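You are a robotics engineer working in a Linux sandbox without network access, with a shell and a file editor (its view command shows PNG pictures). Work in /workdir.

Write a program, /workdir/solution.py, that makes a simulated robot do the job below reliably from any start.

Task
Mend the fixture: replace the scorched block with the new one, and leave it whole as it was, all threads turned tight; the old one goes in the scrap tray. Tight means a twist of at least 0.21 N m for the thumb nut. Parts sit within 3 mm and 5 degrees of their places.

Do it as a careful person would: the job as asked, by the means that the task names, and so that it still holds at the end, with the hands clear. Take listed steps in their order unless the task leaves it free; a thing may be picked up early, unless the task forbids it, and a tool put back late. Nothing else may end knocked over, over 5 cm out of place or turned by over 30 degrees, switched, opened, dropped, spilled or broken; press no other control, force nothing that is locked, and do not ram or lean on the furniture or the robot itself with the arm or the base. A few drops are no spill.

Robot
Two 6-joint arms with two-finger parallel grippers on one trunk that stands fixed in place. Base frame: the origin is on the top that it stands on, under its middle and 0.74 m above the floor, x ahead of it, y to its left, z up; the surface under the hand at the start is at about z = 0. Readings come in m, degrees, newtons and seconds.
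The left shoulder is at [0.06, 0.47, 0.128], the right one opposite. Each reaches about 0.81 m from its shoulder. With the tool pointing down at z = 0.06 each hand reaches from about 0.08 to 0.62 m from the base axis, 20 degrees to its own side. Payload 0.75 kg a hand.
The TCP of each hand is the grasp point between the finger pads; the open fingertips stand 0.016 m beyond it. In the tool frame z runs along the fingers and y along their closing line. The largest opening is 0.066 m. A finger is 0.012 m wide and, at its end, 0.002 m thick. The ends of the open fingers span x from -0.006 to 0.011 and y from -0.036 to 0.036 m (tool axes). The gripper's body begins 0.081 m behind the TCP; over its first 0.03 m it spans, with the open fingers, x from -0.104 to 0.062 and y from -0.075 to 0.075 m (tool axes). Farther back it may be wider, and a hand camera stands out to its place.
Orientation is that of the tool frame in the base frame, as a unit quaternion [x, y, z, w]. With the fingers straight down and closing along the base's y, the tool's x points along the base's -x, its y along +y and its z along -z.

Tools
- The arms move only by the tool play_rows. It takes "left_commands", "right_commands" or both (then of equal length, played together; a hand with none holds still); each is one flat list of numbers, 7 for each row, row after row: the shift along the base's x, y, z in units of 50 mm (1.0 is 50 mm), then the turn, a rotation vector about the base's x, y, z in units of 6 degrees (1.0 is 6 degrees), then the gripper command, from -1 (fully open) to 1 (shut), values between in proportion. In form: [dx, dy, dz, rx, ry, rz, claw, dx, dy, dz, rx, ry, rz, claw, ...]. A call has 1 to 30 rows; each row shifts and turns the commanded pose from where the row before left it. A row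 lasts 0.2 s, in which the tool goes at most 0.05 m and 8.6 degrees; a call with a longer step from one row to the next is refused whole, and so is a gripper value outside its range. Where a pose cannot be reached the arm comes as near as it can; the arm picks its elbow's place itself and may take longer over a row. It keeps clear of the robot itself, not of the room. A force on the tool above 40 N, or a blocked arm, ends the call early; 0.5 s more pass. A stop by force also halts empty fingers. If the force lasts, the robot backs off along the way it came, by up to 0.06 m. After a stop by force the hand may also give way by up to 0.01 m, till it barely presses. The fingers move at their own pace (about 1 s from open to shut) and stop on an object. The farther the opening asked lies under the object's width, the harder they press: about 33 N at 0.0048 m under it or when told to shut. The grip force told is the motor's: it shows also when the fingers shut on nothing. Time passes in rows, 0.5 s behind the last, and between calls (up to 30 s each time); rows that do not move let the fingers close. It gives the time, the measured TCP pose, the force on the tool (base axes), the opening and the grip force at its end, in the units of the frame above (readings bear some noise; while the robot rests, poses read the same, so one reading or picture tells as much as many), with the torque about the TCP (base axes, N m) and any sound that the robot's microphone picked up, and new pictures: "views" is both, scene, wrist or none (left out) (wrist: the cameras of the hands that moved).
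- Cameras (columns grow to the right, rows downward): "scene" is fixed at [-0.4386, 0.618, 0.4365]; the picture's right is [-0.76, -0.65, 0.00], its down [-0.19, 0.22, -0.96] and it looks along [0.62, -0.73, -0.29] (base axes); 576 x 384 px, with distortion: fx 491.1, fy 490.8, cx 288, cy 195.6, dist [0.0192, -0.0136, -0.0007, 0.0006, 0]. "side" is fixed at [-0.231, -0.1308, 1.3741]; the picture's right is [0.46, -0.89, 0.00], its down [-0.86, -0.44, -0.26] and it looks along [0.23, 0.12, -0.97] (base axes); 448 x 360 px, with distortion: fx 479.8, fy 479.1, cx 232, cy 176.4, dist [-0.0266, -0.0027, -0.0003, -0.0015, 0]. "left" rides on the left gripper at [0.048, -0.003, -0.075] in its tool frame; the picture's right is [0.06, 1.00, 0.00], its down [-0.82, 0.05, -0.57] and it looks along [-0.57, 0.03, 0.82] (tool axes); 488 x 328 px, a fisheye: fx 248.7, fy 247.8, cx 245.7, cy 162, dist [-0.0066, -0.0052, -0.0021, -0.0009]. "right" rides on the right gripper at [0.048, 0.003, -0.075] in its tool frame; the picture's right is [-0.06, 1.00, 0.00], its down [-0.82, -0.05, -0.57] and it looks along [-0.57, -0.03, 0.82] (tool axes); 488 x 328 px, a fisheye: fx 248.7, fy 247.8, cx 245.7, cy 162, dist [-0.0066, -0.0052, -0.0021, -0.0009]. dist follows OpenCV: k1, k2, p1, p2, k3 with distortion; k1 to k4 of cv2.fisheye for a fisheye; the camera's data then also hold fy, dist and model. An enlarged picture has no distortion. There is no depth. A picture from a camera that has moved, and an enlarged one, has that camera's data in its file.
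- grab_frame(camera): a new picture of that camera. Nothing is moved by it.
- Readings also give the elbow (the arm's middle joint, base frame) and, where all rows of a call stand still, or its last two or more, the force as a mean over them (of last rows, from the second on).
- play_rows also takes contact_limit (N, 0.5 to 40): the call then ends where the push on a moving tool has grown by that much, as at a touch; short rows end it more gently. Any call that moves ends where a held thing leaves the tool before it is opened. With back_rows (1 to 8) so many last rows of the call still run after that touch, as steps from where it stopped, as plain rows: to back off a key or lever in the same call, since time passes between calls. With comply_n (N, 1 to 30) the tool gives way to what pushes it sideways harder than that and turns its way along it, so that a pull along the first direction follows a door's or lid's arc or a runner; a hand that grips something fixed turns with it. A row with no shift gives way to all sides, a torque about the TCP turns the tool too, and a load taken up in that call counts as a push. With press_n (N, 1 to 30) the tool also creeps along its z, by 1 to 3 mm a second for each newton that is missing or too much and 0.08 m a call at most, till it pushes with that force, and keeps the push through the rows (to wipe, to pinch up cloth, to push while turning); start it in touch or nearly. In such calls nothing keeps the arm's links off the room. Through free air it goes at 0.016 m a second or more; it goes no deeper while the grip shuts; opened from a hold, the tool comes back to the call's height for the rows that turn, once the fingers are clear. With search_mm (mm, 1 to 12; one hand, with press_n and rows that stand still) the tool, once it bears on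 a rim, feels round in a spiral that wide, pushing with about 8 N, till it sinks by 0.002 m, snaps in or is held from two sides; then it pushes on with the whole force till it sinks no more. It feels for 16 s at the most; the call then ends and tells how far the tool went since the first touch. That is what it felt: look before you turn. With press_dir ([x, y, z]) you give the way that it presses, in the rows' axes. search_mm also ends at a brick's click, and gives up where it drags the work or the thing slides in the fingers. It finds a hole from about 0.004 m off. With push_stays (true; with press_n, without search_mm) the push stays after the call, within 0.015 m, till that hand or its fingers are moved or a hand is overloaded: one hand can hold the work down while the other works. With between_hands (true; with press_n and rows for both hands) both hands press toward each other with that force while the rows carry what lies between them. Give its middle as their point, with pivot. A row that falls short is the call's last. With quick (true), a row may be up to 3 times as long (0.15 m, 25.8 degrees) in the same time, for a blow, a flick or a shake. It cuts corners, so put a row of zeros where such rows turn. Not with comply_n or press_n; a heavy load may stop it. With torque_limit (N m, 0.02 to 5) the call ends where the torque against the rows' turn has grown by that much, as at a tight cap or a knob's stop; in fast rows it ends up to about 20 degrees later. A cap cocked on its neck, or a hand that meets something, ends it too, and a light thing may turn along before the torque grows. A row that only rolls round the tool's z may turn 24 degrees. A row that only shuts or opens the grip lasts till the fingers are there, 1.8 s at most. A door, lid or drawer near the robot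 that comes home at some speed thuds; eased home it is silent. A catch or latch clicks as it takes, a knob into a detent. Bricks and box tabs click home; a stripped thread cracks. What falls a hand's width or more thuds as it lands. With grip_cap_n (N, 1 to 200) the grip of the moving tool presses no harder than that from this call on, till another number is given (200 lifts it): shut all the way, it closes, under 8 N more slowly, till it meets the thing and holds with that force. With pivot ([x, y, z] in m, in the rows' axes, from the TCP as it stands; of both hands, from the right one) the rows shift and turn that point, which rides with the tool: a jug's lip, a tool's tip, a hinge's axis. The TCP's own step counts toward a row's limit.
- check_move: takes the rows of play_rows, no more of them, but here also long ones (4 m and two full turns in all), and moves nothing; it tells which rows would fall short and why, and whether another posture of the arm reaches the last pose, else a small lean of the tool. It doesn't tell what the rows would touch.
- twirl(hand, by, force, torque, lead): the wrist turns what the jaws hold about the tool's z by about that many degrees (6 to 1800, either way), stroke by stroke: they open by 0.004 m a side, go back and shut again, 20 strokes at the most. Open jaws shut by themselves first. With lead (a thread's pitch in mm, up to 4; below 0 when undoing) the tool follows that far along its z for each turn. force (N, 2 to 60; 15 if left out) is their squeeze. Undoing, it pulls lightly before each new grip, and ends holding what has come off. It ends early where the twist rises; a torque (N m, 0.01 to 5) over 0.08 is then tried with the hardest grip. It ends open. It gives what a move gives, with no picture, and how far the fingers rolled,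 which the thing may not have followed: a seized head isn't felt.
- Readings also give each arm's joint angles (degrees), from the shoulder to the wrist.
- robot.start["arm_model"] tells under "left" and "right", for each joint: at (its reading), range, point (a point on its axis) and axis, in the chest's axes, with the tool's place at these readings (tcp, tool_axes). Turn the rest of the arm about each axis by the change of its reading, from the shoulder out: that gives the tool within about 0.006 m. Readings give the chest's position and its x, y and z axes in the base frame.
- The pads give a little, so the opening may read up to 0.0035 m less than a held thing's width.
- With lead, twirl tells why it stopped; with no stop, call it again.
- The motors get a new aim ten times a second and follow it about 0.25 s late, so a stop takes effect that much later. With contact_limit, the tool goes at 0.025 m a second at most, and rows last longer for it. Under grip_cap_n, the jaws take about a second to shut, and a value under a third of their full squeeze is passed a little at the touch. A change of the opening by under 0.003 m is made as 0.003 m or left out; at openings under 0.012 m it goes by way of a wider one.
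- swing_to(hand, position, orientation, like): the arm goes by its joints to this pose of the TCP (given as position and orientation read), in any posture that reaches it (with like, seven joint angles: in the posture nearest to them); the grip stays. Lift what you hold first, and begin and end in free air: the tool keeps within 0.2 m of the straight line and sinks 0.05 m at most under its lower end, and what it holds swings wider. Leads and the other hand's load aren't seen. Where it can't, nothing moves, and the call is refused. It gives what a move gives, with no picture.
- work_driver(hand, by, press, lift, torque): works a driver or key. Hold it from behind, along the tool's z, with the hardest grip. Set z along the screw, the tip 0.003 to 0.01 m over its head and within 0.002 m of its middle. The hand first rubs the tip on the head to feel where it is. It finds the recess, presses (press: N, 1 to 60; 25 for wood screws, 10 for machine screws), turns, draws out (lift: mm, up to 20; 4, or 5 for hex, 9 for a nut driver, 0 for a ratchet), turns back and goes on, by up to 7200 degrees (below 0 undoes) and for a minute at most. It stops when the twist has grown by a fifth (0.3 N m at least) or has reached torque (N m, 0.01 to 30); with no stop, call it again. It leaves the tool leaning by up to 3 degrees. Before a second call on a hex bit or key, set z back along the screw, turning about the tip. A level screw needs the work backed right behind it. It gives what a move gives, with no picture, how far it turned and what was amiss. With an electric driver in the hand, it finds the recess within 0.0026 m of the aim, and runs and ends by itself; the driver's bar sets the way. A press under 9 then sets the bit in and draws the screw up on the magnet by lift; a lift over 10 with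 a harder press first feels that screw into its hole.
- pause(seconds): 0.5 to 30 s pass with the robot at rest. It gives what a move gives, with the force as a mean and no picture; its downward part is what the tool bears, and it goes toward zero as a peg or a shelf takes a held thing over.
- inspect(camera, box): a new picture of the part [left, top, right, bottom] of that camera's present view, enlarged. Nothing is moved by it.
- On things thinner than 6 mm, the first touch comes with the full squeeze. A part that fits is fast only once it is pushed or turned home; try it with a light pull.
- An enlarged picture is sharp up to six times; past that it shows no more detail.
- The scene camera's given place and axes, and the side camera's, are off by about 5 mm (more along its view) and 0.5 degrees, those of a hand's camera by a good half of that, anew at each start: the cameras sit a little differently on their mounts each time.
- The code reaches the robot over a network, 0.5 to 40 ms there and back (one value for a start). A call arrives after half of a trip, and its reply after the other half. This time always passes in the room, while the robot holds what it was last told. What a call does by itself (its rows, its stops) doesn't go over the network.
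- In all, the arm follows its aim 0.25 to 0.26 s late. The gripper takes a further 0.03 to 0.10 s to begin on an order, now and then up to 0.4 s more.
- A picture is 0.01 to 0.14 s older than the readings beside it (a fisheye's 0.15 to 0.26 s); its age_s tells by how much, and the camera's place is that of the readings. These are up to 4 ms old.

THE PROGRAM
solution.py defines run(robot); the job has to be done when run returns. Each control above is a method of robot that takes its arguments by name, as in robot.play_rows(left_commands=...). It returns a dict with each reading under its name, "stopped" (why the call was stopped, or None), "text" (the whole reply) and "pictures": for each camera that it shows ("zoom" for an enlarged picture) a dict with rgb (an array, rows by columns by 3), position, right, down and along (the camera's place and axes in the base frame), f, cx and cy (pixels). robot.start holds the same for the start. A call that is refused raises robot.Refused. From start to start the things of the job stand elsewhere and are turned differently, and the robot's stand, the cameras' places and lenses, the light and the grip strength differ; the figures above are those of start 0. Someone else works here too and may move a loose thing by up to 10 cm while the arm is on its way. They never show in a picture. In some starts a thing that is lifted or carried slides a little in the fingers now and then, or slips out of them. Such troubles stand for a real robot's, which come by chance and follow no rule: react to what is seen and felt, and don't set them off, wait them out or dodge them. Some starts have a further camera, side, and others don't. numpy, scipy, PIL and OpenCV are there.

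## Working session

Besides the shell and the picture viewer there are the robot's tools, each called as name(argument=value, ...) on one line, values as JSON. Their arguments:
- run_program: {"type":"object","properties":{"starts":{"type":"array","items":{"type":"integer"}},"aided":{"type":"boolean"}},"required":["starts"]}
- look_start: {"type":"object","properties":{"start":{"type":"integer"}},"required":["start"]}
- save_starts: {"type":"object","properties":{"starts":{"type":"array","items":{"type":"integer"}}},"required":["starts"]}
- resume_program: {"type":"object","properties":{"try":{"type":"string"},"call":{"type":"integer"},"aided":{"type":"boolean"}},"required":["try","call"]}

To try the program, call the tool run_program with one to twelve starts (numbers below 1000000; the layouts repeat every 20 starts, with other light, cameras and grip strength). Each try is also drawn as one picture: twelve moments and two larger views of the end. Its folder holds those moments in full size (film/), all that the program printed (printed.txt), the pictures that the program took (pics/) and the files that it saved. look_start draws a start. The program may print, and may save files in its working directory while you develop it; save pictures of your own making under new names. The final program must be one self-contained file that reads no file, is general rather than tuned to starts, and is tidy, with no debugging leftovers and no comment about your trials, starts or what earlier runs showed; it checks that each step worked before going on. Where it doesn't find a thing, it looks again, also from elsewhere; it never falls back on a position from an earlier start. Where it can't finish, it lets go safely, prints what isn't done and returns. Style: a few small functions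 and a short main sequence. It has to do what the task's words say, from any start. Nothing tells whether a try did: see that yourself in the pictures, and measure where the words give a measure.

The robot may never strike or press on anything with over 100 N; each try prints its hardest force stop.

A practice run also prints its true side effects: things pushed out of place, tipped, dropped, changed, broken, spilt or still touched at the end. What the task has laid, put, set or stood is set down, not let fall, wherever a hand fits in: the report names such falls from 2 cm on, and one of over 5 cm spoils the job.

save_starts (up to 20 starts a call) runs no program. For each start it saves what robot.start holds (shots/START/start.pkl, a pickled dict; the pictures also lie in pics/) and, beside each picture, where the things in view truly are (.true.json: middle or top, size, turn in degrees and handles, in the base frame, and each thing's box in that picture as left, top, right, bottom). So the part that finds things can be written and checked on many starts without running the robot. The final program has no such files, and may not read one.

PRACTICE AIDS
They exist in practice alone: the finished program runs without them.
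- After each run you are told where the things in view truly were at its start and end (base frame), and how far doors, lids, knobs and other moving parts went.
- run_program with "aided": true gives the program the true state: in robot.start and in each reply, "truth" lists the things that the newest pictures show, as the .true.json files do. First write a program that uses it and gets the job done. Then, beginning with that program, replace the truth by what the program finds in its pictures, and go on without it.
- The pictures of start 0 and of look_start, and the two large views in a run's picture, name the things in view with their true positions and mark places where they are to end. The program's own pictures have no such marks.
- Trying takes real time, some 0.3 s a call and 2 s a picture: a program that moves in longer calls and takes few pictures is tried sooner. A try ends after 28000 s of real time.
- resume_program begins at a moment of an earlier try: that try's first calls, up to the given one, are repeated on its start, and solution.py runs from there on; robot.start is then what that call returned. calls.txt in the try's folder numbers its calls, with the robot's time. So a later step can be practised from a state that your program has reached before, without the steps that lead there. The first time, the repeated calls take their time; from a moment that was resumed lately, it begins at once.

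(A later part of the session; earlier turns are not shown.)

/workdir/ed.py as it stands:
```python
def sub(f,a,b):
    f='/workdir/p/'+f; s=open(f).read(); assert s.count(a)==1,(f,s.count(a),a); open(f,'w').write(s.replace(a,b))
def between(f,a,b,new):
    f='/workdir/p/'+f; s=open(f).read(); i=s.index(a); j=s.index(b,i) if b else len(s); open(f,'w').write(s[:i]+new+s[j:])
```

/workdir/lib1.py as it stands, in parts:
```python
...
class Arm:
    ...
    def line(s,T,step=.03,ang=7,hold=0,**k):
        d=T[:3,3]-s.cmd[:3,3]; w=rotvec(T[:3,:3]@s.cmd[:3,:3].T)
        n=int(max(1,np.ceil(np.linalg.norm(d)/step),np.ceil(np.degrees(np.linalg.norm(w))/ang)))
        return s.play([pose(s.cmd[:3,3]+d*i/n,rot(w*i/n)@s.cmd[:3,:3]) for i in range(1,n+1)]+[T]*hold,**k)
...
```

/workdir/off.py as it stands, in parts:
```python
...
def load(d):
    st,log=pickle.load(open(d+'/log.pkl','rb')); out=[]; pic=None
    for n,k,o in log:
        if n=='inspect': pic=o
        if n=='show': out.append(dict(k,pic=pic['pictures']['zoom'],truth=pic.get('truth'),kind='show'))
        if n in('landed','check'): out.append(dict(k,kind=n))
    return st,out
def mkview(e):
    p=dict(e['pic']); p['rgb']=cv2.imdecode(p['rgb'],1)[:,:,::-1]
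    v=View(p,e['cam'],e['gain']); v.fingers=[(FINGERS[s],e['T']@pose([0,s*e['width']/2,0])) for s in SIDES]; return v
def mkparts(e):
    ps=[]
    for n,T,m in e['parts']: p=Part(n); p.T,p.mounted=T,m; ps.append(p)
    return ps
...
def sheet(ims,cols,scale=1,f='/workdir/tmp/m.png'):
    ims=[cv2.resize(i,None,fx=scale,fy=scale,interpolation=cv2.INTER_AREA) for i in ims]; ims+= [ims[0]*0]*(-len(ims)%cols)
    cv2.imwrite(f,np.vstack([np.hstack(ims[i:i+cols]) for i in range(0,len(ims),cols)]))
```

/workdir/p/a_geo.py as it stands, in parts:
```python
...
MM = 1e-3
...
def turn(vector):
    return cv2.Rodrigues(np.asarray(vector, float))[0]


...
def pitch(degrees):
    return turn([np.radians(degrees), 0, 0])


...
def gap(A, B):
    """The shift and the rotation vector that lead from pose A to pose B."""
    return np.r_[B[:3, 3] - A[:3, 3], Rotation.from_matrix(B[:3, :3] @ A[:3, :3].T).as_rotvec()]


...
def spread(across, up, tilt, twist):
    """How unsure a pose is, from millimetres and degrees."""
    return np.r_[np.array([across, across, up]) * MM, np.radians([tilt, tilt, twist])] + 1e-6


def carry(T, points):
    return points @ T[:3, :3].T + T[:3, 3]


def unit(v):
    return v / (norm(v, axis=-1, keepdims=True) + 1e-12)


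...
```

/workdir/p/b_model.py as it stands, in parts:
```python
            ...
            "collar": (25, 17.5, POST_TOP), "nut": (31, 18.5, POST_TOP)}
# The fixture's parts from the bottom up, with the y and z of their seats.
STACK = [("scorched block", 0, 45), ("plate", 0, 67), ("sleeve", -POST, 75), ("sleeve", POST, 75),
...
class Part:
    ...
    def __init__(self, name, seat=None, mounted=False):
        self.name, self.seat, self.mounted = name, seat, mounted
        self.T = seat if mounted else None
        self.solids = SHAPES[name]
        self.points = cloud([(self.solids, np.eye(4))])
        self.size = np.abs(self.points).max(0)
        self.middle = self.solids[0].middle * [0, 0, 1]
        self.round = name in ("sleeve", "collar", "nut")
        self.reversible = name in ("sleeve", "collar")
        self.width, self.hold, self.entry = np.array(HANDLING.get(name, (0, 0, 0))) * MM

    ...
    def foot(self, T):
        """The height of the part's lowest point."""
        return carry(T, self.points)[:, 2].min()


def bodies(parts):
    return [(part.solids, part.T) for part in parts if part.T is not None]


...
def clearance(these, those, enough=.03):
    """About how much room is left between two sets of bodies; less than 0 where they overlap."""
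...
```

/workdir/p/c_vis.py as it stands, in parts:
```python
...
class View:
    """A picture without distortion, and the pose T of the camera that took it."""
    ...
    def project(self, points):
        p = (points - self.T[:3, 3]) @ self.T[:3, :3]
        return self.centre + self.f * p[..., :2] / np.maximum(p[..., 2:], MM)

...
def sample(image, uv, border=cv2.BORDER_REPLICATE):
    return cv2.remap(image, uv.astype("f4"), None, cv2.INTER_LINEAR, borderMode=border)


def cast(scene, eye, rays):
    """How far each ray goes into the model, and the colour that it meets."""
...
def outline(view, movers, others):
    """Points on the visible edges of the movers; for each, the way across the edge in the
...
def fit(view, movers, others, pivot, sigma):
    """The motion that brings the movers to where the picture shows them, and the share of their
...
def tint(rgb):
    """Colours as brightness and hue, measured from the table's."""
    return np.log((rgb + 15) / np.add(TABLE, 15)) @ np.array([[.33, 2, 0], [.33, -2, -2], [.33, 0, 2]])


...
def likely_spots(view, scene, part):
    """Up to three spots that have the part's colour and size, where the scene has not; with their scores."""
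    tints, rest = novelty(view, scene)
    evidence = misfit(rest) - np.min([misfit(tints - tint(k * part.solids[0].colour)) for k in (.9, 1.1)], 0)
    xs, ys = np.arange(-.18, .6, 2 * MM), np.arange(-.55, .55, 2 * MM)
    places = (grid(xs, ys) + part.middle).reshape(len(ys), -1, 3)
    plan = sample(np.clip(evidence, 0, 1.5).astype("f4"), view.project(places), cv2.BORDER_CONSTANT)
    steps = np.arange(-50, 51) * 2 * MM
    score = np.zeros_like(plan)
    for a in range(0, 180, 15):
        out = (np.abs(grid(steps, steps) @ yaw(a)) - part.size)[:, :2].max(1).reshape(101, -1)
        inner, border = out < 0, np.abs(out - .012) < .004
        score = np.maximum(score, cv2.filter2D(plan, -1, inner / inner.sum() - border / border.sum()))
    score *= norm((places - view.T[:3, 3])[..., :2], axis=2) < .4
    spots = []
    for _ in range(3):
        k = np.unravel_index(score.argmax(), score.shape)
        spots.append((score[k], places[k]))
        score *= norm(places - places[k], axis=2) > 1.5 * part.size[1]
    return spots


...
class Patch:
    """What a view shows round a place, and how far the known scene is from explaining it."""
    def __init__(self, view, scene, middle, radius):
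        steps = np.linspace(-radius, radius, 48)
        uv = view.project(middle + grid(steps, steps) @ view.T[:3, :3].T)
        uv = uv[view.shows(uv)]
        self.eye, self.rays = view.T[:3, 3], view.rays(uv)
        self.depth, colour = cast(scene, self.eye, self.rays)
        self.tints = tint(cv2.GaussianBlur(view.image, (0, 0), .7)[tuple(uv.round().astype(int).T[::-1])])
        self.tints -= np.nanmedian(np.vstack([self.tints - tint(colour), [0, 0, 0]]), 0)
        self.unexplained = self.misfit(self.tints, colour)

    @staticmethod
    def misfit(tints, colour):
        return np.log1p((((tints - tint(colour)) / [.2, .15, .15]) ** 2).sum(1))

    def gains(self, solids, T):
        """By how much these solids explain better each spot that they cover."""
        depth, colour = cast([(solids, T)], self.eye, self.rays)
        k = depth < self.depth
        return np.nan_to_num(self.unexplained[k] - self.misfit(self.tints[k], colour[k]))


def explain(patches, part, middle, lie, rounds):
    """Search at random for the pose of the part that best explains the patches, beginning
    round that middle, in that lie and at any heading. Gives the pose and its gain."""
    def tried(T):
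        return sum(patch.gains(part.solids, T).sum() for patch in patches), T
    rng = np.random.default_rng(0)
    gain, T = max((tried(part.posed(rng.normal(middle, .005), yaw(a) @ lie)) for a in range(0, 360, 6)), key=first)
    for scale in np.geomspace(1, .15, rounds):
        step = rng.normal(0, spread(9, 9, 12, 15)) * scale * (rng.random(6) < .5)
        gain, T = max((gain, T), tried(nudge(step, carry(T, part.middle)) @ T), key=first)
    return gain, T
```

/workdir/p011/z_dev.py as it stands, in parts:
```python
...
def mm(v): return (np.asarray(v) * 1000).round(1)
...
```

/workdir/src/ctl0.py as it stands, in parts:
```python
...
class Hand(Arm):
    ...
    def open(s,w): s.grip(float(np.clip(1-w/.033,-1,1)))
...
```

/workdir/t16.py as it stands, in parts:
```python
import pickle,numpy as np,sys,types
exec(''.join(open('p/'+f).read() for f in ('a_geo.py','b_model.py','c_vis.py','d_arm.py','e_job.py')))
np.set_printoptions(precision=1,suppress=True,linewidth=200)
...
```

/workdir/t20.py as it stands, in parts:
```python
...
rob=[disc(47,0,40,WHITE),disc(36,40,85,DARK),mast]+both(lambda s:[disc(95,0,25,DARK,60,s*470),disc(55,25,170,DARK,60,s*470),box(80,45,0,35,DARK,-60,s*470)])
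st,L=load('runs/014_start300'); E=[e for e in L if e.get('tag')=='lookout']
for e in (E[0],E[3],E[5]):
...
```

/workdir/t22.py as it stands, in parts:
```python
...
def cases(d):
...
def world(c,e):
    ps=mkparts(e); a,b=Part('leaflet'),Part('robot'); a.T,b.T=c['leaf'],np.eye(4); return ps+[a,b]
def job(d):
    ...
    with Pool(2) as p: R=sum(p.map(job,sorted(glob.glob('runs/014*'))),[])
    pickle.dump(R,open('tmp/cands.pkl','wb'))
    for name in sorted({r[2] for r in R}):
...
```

```bash
cd /workdir; cat > t23.py <<'E'
from t22 import *
R=pickle.load(open('tmp/cands.pkl','rb')); ims=[]
for d in sorted({r[0] for r in R}):
    C=cases('runs/014_start'+d)
    for r in R:
        if r[0]!=d or r[2] in('sleeve','plate'): continue
        c=[c for c in C if c['part']==r[1]][0]; true=max([x[2] for x in r[5] if x[3]],default=0)
        n,T,sc,_=max((x for x in r[5] if not x[3]),key=lambda x:x[2]); e=[e for e in c['look'] if e['n']==n][0]
        if sc<.75*true: continue
        v=mkview(e); uv=v.project(T[:3,3]); im=cv2.getRectSubPix(np.clip(v.image[:,:,::-1],0,255).astype('u1'),(110,110),tuple(map(float,uv)))
        cv2.circle(im,(55,55),2,(0,0,255)); cv2.putText(im,'%s %s %d/%d'%(d,r[2][:3],true*100,sc*100),(0,8),0,.3,(0,255,255)); ims.append((r[2],len(ims),im))
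sheet([i[2] for i in sorted(ims)],11)
E
python3 t23.py
```

```text
(no output)
```

View /workdir/tmp/m.png

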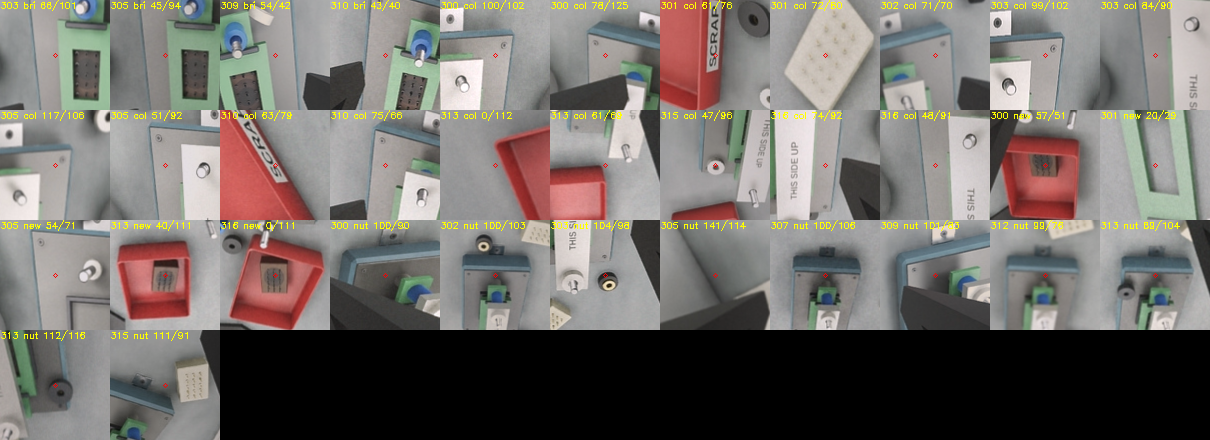

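```bash
cd /workdir; python3 - <<'E'
from ed import *
v='c_vis.py'
sub(v,"evidence = misfit(rest) - np.min([misfit(tints - tint(k * part.solids[0].colour)) for k in (.9, 1.1)], 0)",
"unlike = np.min([misfit(tints - tint(k * part.solids[0].colour)) for k in (.9, 1.1)], 0)\n    evidence = np.clip(misfit(rest) - unlike, 0, 1) / (1 + unlike ** 2 / (1 + misfit(tint(part.solids[0].colour)) ** 2) * 4)")
sub(v,'np.clip(evidence, 0, 1.5).astype("f4")','evidence.astype("f4")')
sub(v,'''        spots.append((score[k], places[k]))
''','''        way = places[k] - view.T[:3, 3]
        depth = min(cast(scene, view.T[:3, 3], unit(way)[None])[0][0] - part.middle[2], norm(way))
        spots.append((score[k], view.T[:3, 3] + unit(way) * depth))
''')
sub(v,'''        self.unexplained = self.misfit(self.tints, colour)

    @staticmethod
    def misfit(tints, colour):
        return np.log1p((((tints - tint(colour)) / [.2, .15, .15]) ** 2).sum(1))
''','''        self.unexplained = misfit(self.tints - tint(colour))
''')
sub(v,'self.misfit(self.tints[k], colour[k])','misfit(self.tints[k] - tint(colour[k]))')
sub(v,'''    return gain, T

''','''    return gain, T


def identify(views, scene, part, middle):
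    """The pose of a part that lies anyhow near that middle, and how well its edges match there."""
    patches = [Patch(view, view.fingers + scene, middle, part.size[1] + .025) for view in views]
    found = []
    for lie in part.lies:
        gain, T = explain(patches, part, middle, lie, 250)
        matches = []
        for view in views:
            D, match = fit(view, [(part.solids, T)], view.fingers + scene, carry(T, part.middle), spread(1.5, 1.5, 3, 3))
            T = D @ T
            matches.append(match)
        afloat = min(part.foot(T), clearance([(part.solids, T)], scene))
        found.append((gain * np.mean(matches) / (1 + (afloat / .015) ** 2), T, np.mean(matches), gain, afloat))
    return sorted(found, key=first)[::-1]

''')
sub('b_model.py','''        self.reversible = name in ("sleeve", "collar")
''','''        self.lies = [np.eye(3), *LIES.get(name, ())]
''')
sub('b_model.py','''# The fixture's parts from''','''# How else than upright a part may lie.
ON_END, OVERTURNED, ON_SIDE = pitch(90), pitch(180), turn([0, np.pi / 2, 0])
LIES = {"scorched block": (ON_END, OVERTURNED, ON_SIDE), "new block": (ON_END, OVERTURNED, ON_SIDE),
        "plate": (OVERTURNED,), "bridge": (OVERTURNED, ON_SIDE),
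        "sleeve": (ON_END,), "collar": (ON_END,), "nut": (ON_END, OVERTURNED)}
# The fixture's parts from''')
E
cat > t26.py <<'E'
from t22 import *
def tilt(T): return np.degrees(np.arccos(np.clip(T[2,2],-1,1)))
def job(d):
    R=[]
    for c in cases(d):
        true=carry(c['W'],np.array(c['t']['centre'])); rec=[]; hit=None
        for e in c['look'][:6]:
            ps=world(c,e); part=ps[c['part']]; v=mkview(e); scene=bodies(p for p in ps if p is not part)
            for sc,P in likely_spots(v,scene,part):
                eye=v.T[:3,3]; ok=norm(np.cross(true-eye,unit(P-eye)))<.012+part.size[1]*.4
                if sc<.15: continue
                b=identify([v],scene,part,P)[0]; rec.append((e['n'],P,sc,ok,b))
            if any(r[3] and r[4][2]>.6 for r in rec): break
        R.append((c['d'],c['part'],part.name,c['t'],rec))
    return R
if __name__=='__main__':
    with Pool(2) as p: R=sum(p.map(job,sorted(glob.glob('runs/014*'))),[])
    pickle.dump(R,open('tmp/cands.pkl','wb'))
    for name in sorted({r[2] for r in R}):
        f=lambda x:'%d:%d:%d'%(100*x[2],100*x[4][2],x[4][3])
        print(name,'TRUE',' '.join(f(max((x for x in r[4] if x[3]),key=lambda x:x[4][2])) if any(x[3] for x in r[4]) else r[0]+'-' for r in R if r[2]==name))
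        F=sorted((x for r in R if r[2]==name for x in r[4] if not x[3]),key=lambda x:-x[4][2]); print('    FALSE',len(F),' '.join(f(x) for x in F[:9]))
E
sed -i "s/a.T,b.T=c\['leaf'\],np.eye(4)/a.T,b.T=c['leaf'],c['W']/" t22.py; export OMP_NUM_THREADS=1 OPENBLAS_NUM_THREADS=1; time python3 t26.py
```

```text
bridge TRUE 42:78:208 25:77:83 40:64:163 57:66:241 31:91:210 51:67:281 47:68:212 22:82:129 53:61:193 28:86:74 46:65:182 24:59:87
    FALSE 7 35:64:107 15:46:14 18:46:38 17:36:-7 19:31:26 23:27:43 15:26:15
collar TRUE 68:95:164 23:82:157 44:76:116 29:100:166 51:79:118 48:91:123 61:100:188 63:92:166 74:95:398 26:70:79 53:76:121 60:91:155 17:77:214 35:95:134 42:97:173 52:86:170 53:83:159 50:80:110 313- 48:95:127 17:94:347 37:95:95 56:92:203 18:70:91
    FALSE 47 37:88:112 45:75:148 18:75:88 46:72:166 53:66:6 22:58:115 21:53:58 28:47:60 29:47:177
new block TRUE 42:90:442 301- 49:96:474 34:98:419 39:86:471 43:92:476 27:82:242 18:90:258 316-
    FALSE 1 17:0:0
nut TRUE 42:88:401 80:97:658 35:88:181 32:93:151 47:86:213 47:94:198 41:94:163 22:86:285 83:100:604 82:100:495 41:98:499 83:95:659 83:97:613 45:70:461 76:100:428 78:100:599 43:60:307 38:84:376 34:68:138 48:70:236 47:64:327 81:100:476 76:66:572 58:100:487
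    FALSE 99 17:100:13 67:100:336 21:100:582 34:97:326 26:90:452 57:86:497 28:85:54 28:83:374 35:80:201
plate TRUE 31:92:363 44:96:454 32:79:231 35:76:487 20:69:202 57:93:565 35:94:382 30:96:415 41:89:322 37:93:508
    FALSE 0 
scorched block TRUE 73:100:1295 89:97:527 70:98:1554 62:90:679 67:61:1695 31:100:470 56:83:537 70:89:1468 51:92:389 69:72:1134
    FALSE 0 
sleeve TRUE 76:96:430 25:97:646 25:88:480 23:100:386 71:100:504 58:86:293 69:100:416 59:100:533 40:100:407 45:100:384 40:100:496 24:96:444 67:100:522 65:100:417 62:100:493 21:100:723 24:83:377 64:100:424 19:100:429 15:86:115 65:100:430 16:88:303 38:100:597 24:92:493
    FALSE 6 20:100:493 24:100:775 50:96:712 20:94:629 29:90:507 29:56:240
real	1m57.220s
user	3m32.185s
sys	0m2.515s
```

```bash
cd /workdir; cat > t27.py <<'E'
from t26 import *
R=pickle.load(open('tmp/cands.pkl','rb'))
def job(d):
    out=[]; C=cases(d)
    for c in C:
        r=[r for r in R if r[0]==c['d'] and r[1]==c['part']][0]; true=carry(c['W'],np.array(c['t']['centre']))
        e=c['look'][0]; ps=world(c,e); part=ps[c['part']]; scene=bodies(p for p in ps if p is not part)
        same=[carry(c['W'],np.array(k['t']['centre'])) for k in C if k['t']['name']==c['t']['name']]
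        for n,P,sc,ok,b in r[4]:
            if b[2]>.55 and min(norm(carry(b[1],part.middle)-s) for s in same)>.03:
                v=mkview([e for e in c['look'] if e['n']==n][0]); out.append(('FALSE %s %s m%d g%d a%d'%(c['d'],part.name,b[2]*100,b[3],b[4]*1e3),crop(v,part,b[1])))
        good=[x for x in r[4] if x[3] and x[4][2]>.55]
        if len(c['close'])<2: continue
        P=carry(good[0][4][1],part.middle) if good else true
        V=[mkview(e) for e in c['close']]; F=identify(V,scene,part,P); s,T,m,g,a=F[0]
        tl=tilt(T); tt=c['t']['tilt']
        if part.name in('sleeve','collar'): tl,tt=min(tl,180-tl),min(tt,180-tt)
        err=mm(carry(T,part.size*[0,0,.5])-true)
        bad=abs(tl-tt)>10 or norm(err)>9 or m<.6
        out.append(('%s %s %s tilt %d/%d err %s m%d g%d a%d ratio %.2f'%('BAD' if bad else 'ok',c['d'],part.name,tl,tt,err,m*100,g,a*1e3,F[1][0]/s),crop(V[0],part,T) if bad else None,abs(tl-tt),norm(err),m,F[1][0]/s if norm(gap(T,F[1][1])[3:])>.5 and abs(tilt(T)-tilt(F[1][1]))>30 else 0))
    return out
def crop(v,part,T):
    c=carry(T,part.middle); w=v.f*(part.size[1]*1.2+.02)/norm(c-v.T[:3,3]); k=80/w; uv=v.project(c)
    im=cv2.warpAffine(v.image,np.array([[k,0,80-k*uv[0]],[0,k,80-k*uv[1]]]),(160,160)); u=View(dict(rgb=im,f=v.f*k,cx=0,cy=0),v.T,1); u.centre=(v.centre-uv)*k+80
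    im=np.clip(im[:,:,::-1],0,255).astype('u1').copy()
    for p in u.project(outline(u,[(part.solids,T)],[])[0]): im[int(p[1]+.5),int(p[0]+.5)]=(0,0,255)
    return im
if __name__=='__main__':
    with Pool(2) as p: O=sum(p.map(job,sorted(glob.glob('runs/014*'))),[])
    for o in O:
        if o[1] is not None or o[5]>.8: print(o[0])
    A=np.array([o[2:] for o in O if o[0][:2]=='ok']); print(len(A),np.percentile(A,[5,50,90,100],axis=0))
    sheet([o[1] for o in O if o[1] is not None],8)
E
export OMP_NUM_THREADS=1 OPENBLAS_NUM_THREADS=1; time python3 t27.py
```

```text
BAD 300 new block tilt 170/0 err [ 1.5 -1.1 -9.5] m86 g824 a-12 ratio 0.98
FALSE 301 nut m64 g109 a-7
FALSE 301 nut m100 g13 a-5
BAD 301 nut tilt 163/0 err [  2.9   0.9 -22.6] m0 g0 a-20 ratio nan
FALSE 301 collar m66 g6 a-10
BAD 301 collar tilt 82/83 err [ 1.8 -1.3 -9.8] m46 g208 a-7 ratio 0.41
BAD 301 sleeve tilt 78/90 err [ 2.2 -1.   1.3] m81 g781 a-1 ratio 0.60
BAD 301 new block tilt 166/0 err [ -1.7  -3.8 -14.6] m79 g318 a-19 ratio 0.22
FALSE 302 nut m55 g53 a-5
ok 302 collar tilt 4/0 err [-0.5  0.7 -3. ] m84 g451 a-3 ratio 0.94
BAD 302 collar tilt 17/0 err [ 0.3 -1.4 -2.2] m94 g497 a-5 ratio 0.56
BAD 303 nut tilt 169/180 err [0.3 0.1 0.7] m68 g574 a-1 ratio 0.56
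ok 303 collar tilt 4/0 err [-1.2 -1.1 -4.7] m85 g473 a-5 ratio 0.96
BAD 303 bridge tilt 0/180 err [ -0.2  -0.1 -24.3] m97 g415 a-24 ratio 0.69
ok 303 plate tilt 0/0 err [0.7 0.5 0.2] m95 g965 a30 ratio 0.88
BAD 303 scorched block tilt 103/8 err [ 14.2   4.6 -51.7] m31 g-7 a-57 ratio 2.94
ok 303 new block tilt 3/0 err [ 0.3  0.2 -2.4] m87 g633 a-4 ratio 0.98
FALSE 305 nut m85 g54 a-7
BAD 305 collar tilt 81/90 err [ 0.2 -1.5 -1.1] m50 g198 a-1 ratio 0.19
BAD 305 scorched block tilt 60/121 err [2.7 7.9 2.9] m64 g1564 a-2 ratio 0.17
FALSE 307 nut m56 g227 a-5
FALSE 307 nut m66 g232 a-5
FALSE 307 nut m69 g100 a-5
FALSE 307 nut m61 g184 a-14
BAD 307 collar tilt 16/0 err [-0.  -1.1 -3.2] m97 g448 a-6 ratio 0.14
BAD 307 sleeve tilt 77/90 err [ 0.3 -0.9 -1. ] m93 g1096 a-3 ratio 0.36
FALSE 309 nut m55 g378 a-7
FALSE 309 nut m64 g124 a-5
BAD 309 collar tilt 89/90 err [-0.4  0.  -0.4] m42 g385 a0 ratio 0.98
BAD 309 collar tilt 18/0 err [-0.3 -1.3 -2.6] m97 g478 a-5 ratio 0.78
FALSE 310 nut m64 g220 a-8
BAD 310 collar tilt 17/0 err [-1.6 -2.7  0.5] m92 g392 a-2 ratio 0.91
ok 310 plate tilt 5/5 err [ 0.1 -0.3  2.4] m88 g798 a-4 ratio 0.91
BAD 310 scorched block tilt 98/90 err [-6.5 -5.1 -8.7] m66 g850 a-14 ratio 0.39
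BAD 310 new block tilt 178/0 err [ 0.5  1.8 -8.1] m99 g941 a-8 ratio 0.92
BAD 312 nut tilt 24/90 err [ 6.2 -1.9  4.3] m38 g901 a0 ratio 0.83
BAD 312 collar tilt 11/0 err [-0.1 -0.1 -1.6] m85 g421 a-3 ratio 0.11
BAD 313 nut tilt 8/0 err [ 0.2  0.6 -2. ] m55 g90 a-2 ratio 0.00
FALSE 313 nut m69 g82 a-9
BAD 313 nut tilt 155/180 err [3.6 0.1 6.4] m53 g610 a0 ratio 0.50
FALSE 313 collar m72 g166 a-9
FALSE 313 collar m58 g115 a0
FALSE 313 collar m75 g148 a-5
BAD 313 collar tilt 18/0 err [ 2.   2.1 -2.6] m87 g46 a-5 ratio 0.00
BAD 313 collar tilt 18/0 err [1.8 1.1 3.9] m74 g369 a0 ratio 0.14
FALSE 313 bridge m57 g98 a-8
BAD 313 bridge tilt 29/180 err [ 4.7 -5.6 -6.9] m67 g211 a-12 ratio 0.85
ok 313 scorched block tilt 2/0 err [-2.5 -1.  -4.3] m80 g2437 a-1 ratio 0.84
BAD 315 bridge tilt 7/0 err [ 0.6 -2.2  4.5] m54 g290 a1 ratio 0.71
ok 315 plate tilt 1/0 err [-0.9  0.1 -1.4] m72 g350 a-7 ratio 0.87
BAD 315 new block tilt 173/0 err [ -0.1  -1.5 -12.2] m90 g309 a-14 ratio 0.03
FALSE 316 nut m77 g332 a1
BAD 316 nut tilt 17/0 err [ 3.  -2.2  5.8] m61 g747 a3 ratio 0.96
FALSE 316 collar m75 g88 a-1
BAD 316 collar tilt 19/0 err [-0.1 -1.9 -2.7] m94 g386 a-6 ratio 0.81
BAD 316 new block tilt 93/90 err [ 6.1 -1.9 -8.2] m58 g208 a0 ratio 0.73
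83 [[0.39 0.51 0.74 0.  ]
 [1.9  1.94 0.92 0.21]
 [5.18 4.62 0.99 0.79]
 [8.83 6.61 1.   0.98]]/workdir/t27.py:20: RuntimeWarning: invalid value encountered in scalar divide
  out.append(('%s %s %s tilt %d/%d err %s m%d g%d a%d ratio %.2f'%('BAD' if bad else 'ok',c['d'],part.name,tl,tt,err,m*100,g,a*1e3,F[1][0]/s),crop(V[0],part,T) if bad else None,abs(tl-tt),norm(err),m,F[1][0]/s if norm(gap(T,F[1][1])[3:])>.5 and abs(tilt(T)-tilt(F[1][1]))>30 else 0))

real	1m8.202s
user	2m2.840s
sys	0m0.673s
```

View /workdir/tmp/m.png

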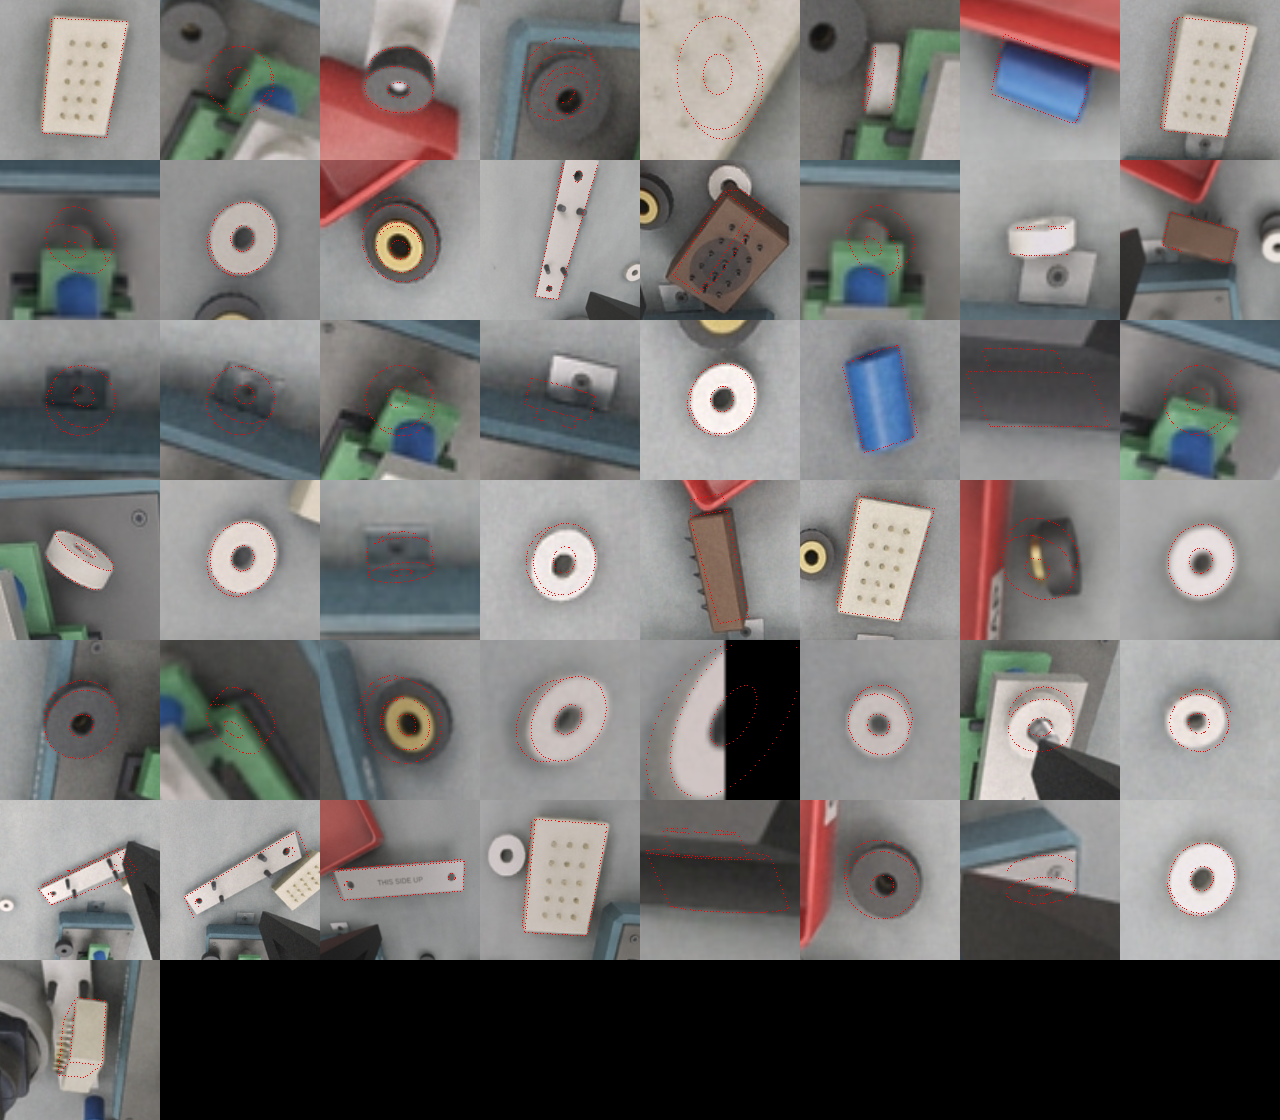

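```bash
cd /workdir; cat > t28.py <<'E'
from off import *
ims=[]
for r in ('300','310','305'):
    st,L=load('runs/014_start'+r); E=[e for e in L if e['kind']=='show']
    i=[k for k,e in enumerate(E) if e['held']=='new block'][0]
    for e in (E[i-2],):
        v=mkview(e); p=[p for p in mkparts(e) if p.name=='new block'][0]
        D,m=fit(v,bodies([p]),v.fingers,p.T[:3,3],spread(4,4,1,3)); T=D@p.T
        y,x=np.mgrid[40:-40:400j,-30:30:300j]; im=sample(v.image,v.project(carry(T,np.stack([x,y,x*0+22],-1)*MM)))[:,:,::-1].clip(0,255).astype('u1').copy()
        for g in range(-30,31,10): cv2.line(im,(150+5*g,0),(150+5*g,12),(0,0,255)); cv2.line(im,(0,200+5*g),(12,200+5*g),(0,0,255))
        ims.append(im)
sheet(ims,3)
E
python3 t28.py
```

```text
(no output)
```

View /workdir/tmp/m.png

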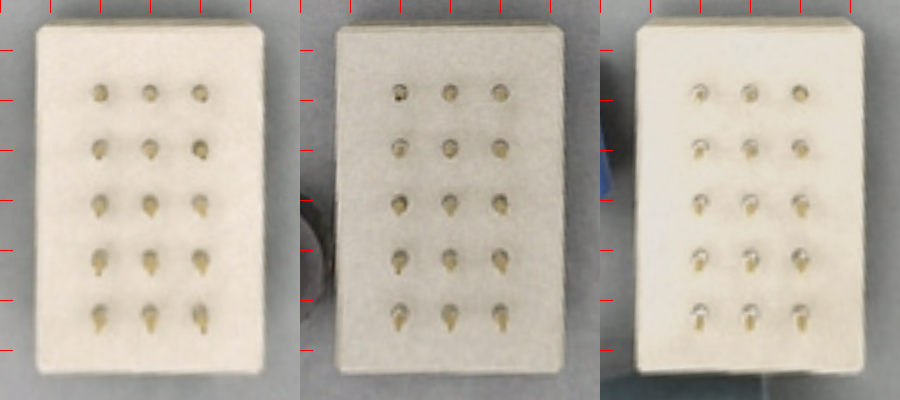

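```bash
cd /workdir; ls; wc -l p/*.py; cat build.py; cat ed.py
```

```text
ba0.py
ba1.py
build.py
col.py
dev.py
ed.py
lib0.py
lib1.py
mont.py
off.py
ov.py
p
p009
p011
pics
plot.py
runs
shots
solution.py
src
start0
t1.py
t10.py
t11.py
t12.py
t13.py
t14.py
t15.py
t16.py
t17.py
t18.py
t19.py
t2.py
t20.py
t21.py
t22.py
t23.py
t24.py
t25.py
t26.py
t27.py
t28.py
t3.py
t5.py
t6.py
t7.py
t8.py
t9.py
tmp
   88 p/a_geo.py
  155 p/b_model.py
  267 p/c_vis.py
  261 p/d_arm.py
  303 p/e_job.py
   58 p/z_dev.py
 1132 total
"""build.py dev | final | resume RUN N script.py"""
import sys,re,pickle,base64,zlib
src=''.join(open('p/'+f).read() for f in ('a_geo.py','b_model.py','c_vis.py','d_arm.py','e_job.py'))
if sys.argv[1]=='final': src=''.join(l for l in src.splitlines(True) if not l.rstrip().endswith('#D'))
else: src+=open('p/z_dev.py').read()
if sys.argv[1]=='dev' and len(sys.argv)>2: src+=open(sys.argv[2]).read()
if sys.argv[1]=='resume':
    st,log=pickle.load(open(f'runs/{sys.argv[2]}/log.pkl','rb'))
    c=[k for n,k,o in log if n=='check' and k['n']==int(sys.argv[3])][-1]
    src+='CHECK=%r\n'%base64.b64encode(zlib.compress(pickle.dumps(c)))+open(sys.argv[4]).read()
open('solution.py','w').write(src); compile(src,'solution.py','exec'); print(len(src.splitlines()),'lines')
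def sub(f,a,b):
    f='/workdir/p/'+f; s=open(f).read(); assert s.count(a)==1,(f,s.count(a),a); open(f,'w').write(s.replace(a,b))
def between(f,a,b,new):
    f='/workdir/p/'+f; s=open(f).read(); i=s.index(a); j=s.index(b,i) if b else len(s); open(f,'w').write(s[:i]+new+s[j:])
```

```bash
cd /workdir; cat p/a_geo.py p/b_model.py
```

```text
"""Mend the test fixture: strip it, swap the scorched block for the new one, build it up again.

The motors' readings are only roughly true. So each hand works out where it is, and where the
parts are, by fitting a model of the parts to the edges that its own camera sees.
Poses are 4 x 4 matrices in metres; the shapes of the parts are given in millimetres.
"""
import cv2
import numpy as np
from numpy.linalg import inv, norm, solve
from scipy.spatial import ConvexHull
from scipy.spatial.transform import Rotation

MM = 1e-3


class Mishap(Exception):
    """A step has not worked."""


# ---------------------------------------------------------------- poses

def pose(place=(0, 0, 0), axes=np.eye(3)):
    T = np.eye(4)
    T[:3, 3], T[:3, :3] = place, axes
    return T


def turn(vector):
    return cv2.Rodrigues(np.asarray(vector, float))[0]


def yaw(degrees):
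    return turn([0, 0, np.radians(degrees)])


def pitch(degrees):
    return turn([np.radians(degrees), 0, 0])


def heading(T):
    return np.degrees(np.arctan2(T[1, 0], T[0, 0]))


def raised(T, by):
    return pose([0, 0, by]) @ T


def at_height(T, z):
    return raised(T, z - T[2, 3])


def flat(T):
    """The same pose, standing level on the table."""
    return pose([T[0, 3], T[1, 3], 0], yaw(heading(T)))


def gap(A, B):
    """The shift and the rotation vector that lead from pose A to pose B."""
    return np.r_[B[:3, 3] - A[:3, 3], Rotation.from_matrix(B[:3, :3] @ A[:3, :3].T).as_rotvec()]


def nudge(d, pivot):
    """The motion that turns by d[3:] about the pivot and shifts by d[:3]."""
    R = turn(d[3:])
    return pose(pivot + d[:3] - R @ pivot, R)


def spread(across, up, tilt, twist):
    """How unsure a pose is, from millimetres and degrees."""
    return np.r_[np.array([across, across, up]) * MM, np.radians([tilt, tilt, twist])] + 1e-6


def carry(T, points):
    return points @ T[:3, :3].T + T[:3, 3]


def unit(v):
    return v / (norm(v, axis=-1, keepdims=True) + 1e-12)


def first(items):
    return items[0]


def grid(xs, ys):
    return np.stack(np.meshgrid(xs, ys, [0.]), -1).reshape(-1, 3)


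# ---------------------------------------------------------------- the parts

class Solid:
    """A convex body of one colour. Its marks lie along its edges, 1 mm apart: each holds its
    place, the step to the next one and, unless it looks blurred, the normals of the two faces."""

    def __init__(self, corners, colour, blurred=False):
        P = np.array(corners, float) * MM
        hull = ConvexHull(P)
        faces = hull.equations
        self.colour = np.array(colour, float)
        self.planes = faces[np.unique(faces.round(5), axis=0, return_index=True)[1]]
        self.middle = P.mean(0)
        self.radius = norm(P - self.middle, axis=1).max()
        marks = []
        for (i, k), j in np.ndenumerate(hull.neighbors):
            if j > i and faces[i, :3] @ faces[j, :3] < .9999:
                a, b = P[np.delete(hull.simplices[i], k)]
                n = int(np.ceil(norm(b - a) / MM))
                marks += [[a + (b - a) * (m + .5) / n, (b - a) / n, *faces[[i, j], :3] * (not blurred)]
                          for m in range(n)]
        self.marks = np.array(marks)


def box(hx, hy, z0, z1, colour, x=0, y=0, bevel=0, blurred=False):
    cuts = np.unique(bevel * (1 - np.eye(3)), axis=0)
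    return Solid([(x + i * (hx - a), y + j * (hy - b), z) for a, b, c in cuts
                  for i in SIDES for j in SIDES for z in (z0 + c, z1 - c)], colour, blurred)


def disc(r, z0, z1, colour, x=0, y=0, top=None, lean=0):
    angles = np.linspace(0, 2 * np.pi, 40 if 6 < r < 20 else 20, endpoint=False)
    return Solid([(middle + q * np.cos(a), y + q * np.sin(a), z)
                  for middle, q, z in ((x, r, z0), (x + lean, top or r, z1)) for a in angles], colour)


def printed(y0, y1, z0, z1, colour, proud=1):
    """A patch on the leaflet's sloping face."""
    return Solid([(.728 * z - 96.5 - x, y, z) for x in (0, proud) for y in (y0, y1) for z in (z0, z1)], colour)


def both(half):
    return half(-1) + half(1)


SIDES = (-1, 1)
TABLE, DARK, STEEL, WHITE = (160, 161, 162), (88, 88, 92), (165, 162, 158), (200, 196, 192)
GREEN, RED, GREY, UNKNOWN = (126, 166, 130), (180, 85, 85), (145, 145, 140), (np.nan,) * 3
POST, POST_TOP, RIM = 68, 139.7, 52.5
SHAPES = {
    "fixture": [box(64.8, 99.8, 0, 42, (122, 144, 153), bevel=4.9),
                box(60.7, 95.7, 42, 45, (120, 118, 115))] + both(lambda s: [
                    box(14.7, 12, 0, 3, (175, 170, 168), y=s * 109.5),
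                    disc(4.3, 3, 5, DARK, y=s * 111.9),
                    box(29, 1.85, 45, RIM, DARK, y=s * 39.15),
                    box(1.85, 41, 45, RIM, DARK, x=s * 27.15),
                    disc(8.9, 45, 67, STEEL, y=s * POST),
                    disc(4, 67, 118, UNKNOWN, y=s * POST),
                    disc(4, 118, 138, STEEL, y=s * POST),
                    disc(4, 138, POST_TOP, STEEL, y=s * POST, top=3)]),
    "scorched block": [box(22.8, 34.8, 0, 21.8, (122, 92, 80)), box(11, 23, 22, 31, (95, 80, 74), blurred=True)],
    "new block": [box(22.8, 34.8, 0, 21.8, (212, 204, 180)), box(11, 23, 22, 31, (192, 181, 150), blurred=True)],
    "plate": both(lambda s: [box(6.8, 52.1, 0, 8, GREEN, x=s * 21.2),
                             box(16, 28.5, 0, 8, GREEN, y=s * 55.5),
                             box(20, 2.7, 8, 12, DARK, y=s * 49.4),
                             disc(5, -.02, 8.02, (65, 95, 70), y=s * POST)]),
    "sleeve": [disc(9.95, 0, 30, (72, 104, 165)), disc(5.2, -.02, 30.02, (30, 42, 76))],
    "bridge": [box(18, 84, 24, 36, WHITE)] + both(lambda s: [
        disc(2.5, 0, 24, DARK, 11, s * 37, top=4),
        disc(2.5, 0, 24, DARK, -11, s * 37, top=4),
        disc(5, 23.98, 36.02, (110, 110, 108), y=s * POST)]),
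    "collar": [disc(12.5, 0, 9, (210, 202, 197)), disc(4.5, -.02, 9.02, (100, 98, 92))],
    "nut": [disc(15.5, 5, 17, DARK), disc(9.3, 0, 5, (205, 178, 110)),
            disc(5.2, 16, 17.02, (45, 45, 45)), disc(3.8, -.02, 1, (45, 45, 45))],
    "tray": [box(62, 85, 0, 4, RED)] + both(lambda s: [box(1.5, 85, 0, 45, RED, x=s * 61),
                                                       box(62.5, 1.5, 0, 45, RED, y=s * 83.5)]),
    "leaflet": [Solid([(x, y, z) for y in (-215, 215) for x, z in ((-102, 0), (102, 0), (102, 275))], UNKNOWN)],
    "robot": [disc(48, 0, 40, UNKNOWN), disc(38, 40, 85, UNKNOWN), disc(24, 70, 470, UNKNOWN, lean=-200)]
    + both(lambda s: [disc(105, 0, 25, UNKNOWN, 60, s * 470), disc(58, 25, 170, UNKNOWN, 60, s * 470),
                      box(80, 45, 0, 35, UNKNOWN, -60, s * 470)]),
}
LEAFLET_FACE = [printed(-210, 210, 3, 255, (205, 198, 194), .5), printed(-154, -46, 12, 65, DARK),
                printed(64, 145, 15, 53, DARK), printed(109, 202, 156, 201, DARK),
                printed(-70, 205, 230, 245, GREY)] + [
    printed(y - 30, y + 30, z - 18, z + 18, GREY)
    for y, z in ((52, 170), (-51, 177), (-155, 172), (156, 98), (53, 98), (-51, 98))]
# The fingers as the camera sees them; then the room that a finger and the hand behind it need.
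FINGERS = {s: [
    Solid([(x, s * y, 16) for x in (-2.3, 7.7) for y in (0, 1.5)]
          + [(x, s * y, -44) for x in (-24.8, 19.3) for y in (6.2, 28.3)], (55, 55, 55)),
    Solid([(x, s * y, z) for x, inner, z in ((27, 9, -25), (10, 17, -16), (30, 5, -70), (-40, 5, -70))
           for y in (inner, 60)] + [(-26, s * 6, -44), (-26, s * 60, -30)], UNKNOWN)] for s in SIDES}
JAWS = {s: [Solid([(x, s * y, 16) for x in (-3, 8) for y in (0, 2)]
                  + [(x, s * y, -81) for x in (-39, 30) for y in (0, 45)], UNKNOWN)] for s in SIDES}
PALM = [box(83, 75, -111, -81, UNKNOWN, x=-21), box(60, 50, -260, -111, UNKNOWN)]
# The width between the fingers, the TCP's height over the part's foot, and the height of
# that foot when the part first meets the posts or the rim of the pocket.
HANDLING = {"scorched block": (46, 26, RIM), "new block": (46, 26, RIM), "plate": (56, 17, POST_TOP),
            "sleeve": (20, 21, POST_TOP), "bridge": (36, 30, POST_TOP - 24),
            "collar": (25, 17.5, POST_TOP), "nut": (31, 18.5, POST_TOP)}
# How else than upright a part may lie.
ON_END, OVERTURNED, ON_SIDE = pitch(90), pitch(180), turn([0, np.pi / 2, 0])
LIES = {"scorched block": (ON_END, OVERTURNED, ON_SIDE), "new block": (ON_END, OVERTURNED, ON_SIDE),
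        "plate": (OVERTURNED,), "bridge": (OVERTURNED, ON_SIDE),
        "sleeve": (ON_END,), "collar": (ON_END,), "nut": (ON_END, OVERTURNED)}
# The fixture's parts from the bottom up, with the y and z of their seats.
STACK = [("scorched block", 0, 45), ("plate", 0, 67), ("sleeve", -POST, 75), ("sleeve", POST, 75),
         ("bridge", 0, 81), ("collar", POST, 117), ("collar", -POST, 117),
         ("nut", -POST, 126), ("nut", POST, 126)]
# The length of a nut's way on its thread, the wrist's sweep to either side, and the way per stroke.
THREAD, SWEEP, LEAD = 8 * MM, 155, 1.25 * MM * 310 / 360
TIGHT = .36  # N m as read: the 0.21 asked for, the wrist's own friction and a margin


class Part:
    """A thing of the job: T is where it is believed to be, seat where it belongs."""

    def __init__(self, name, seat=None, mounted=False):
        self.name, self.seat, self.mounted = name, seat, mounted
        self.T = seat if mounted else None
        self.solids = SHAPES[name]
        self.points = cloud([(self.solids, np.eye(4))])
        self.size = np.abs(self.points).max(0)
        self.middle = self.solids[0].middle * [0, 0, 1]
        self.round = name in ("sleeve", "collar", "nut")
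        self.lies = [np.eye(3), *LIES.get(name, ())]
        self.width, self.hold, self.entry = np.array(HANDLING.get(name, (0, 0, 0))) * MM

    def posed(self, middle, axes):
        """The part's pose when its middle is at that place."""
        return pose(middle - axes @ self.middle, axes)

    def foot(self, T):
        """The height of the part's lowest point."""
        return carry(T, self.points)[:, 2].min()


def bodies(parts):
    return [(part.solids, part.T) for part in parts if part.T is not None]


def cloud(scene):
    return np.vstack([carry(T, solid.marks[::4, 0]) for solids, T in scene for solid in solids])


def clearance(these, those, enough=.03):
    """About how much room is left between two sets of bodies; less than 0 where they overlap."""
    for points, scene in ((cloud(these), those), (cloud(those), these)):
        for solids, T in scene:
            inner = carry(inv(T), points)
            for solid in solids:
                near = inner[norm(inner - solid.middle, axis=1) < solid.radius + max(enough, 0)]
                enough = (near @ solid.planes[:, :3].T + solid.planes[:, 3]).max(1).min(initial=enough)
    return enough
```

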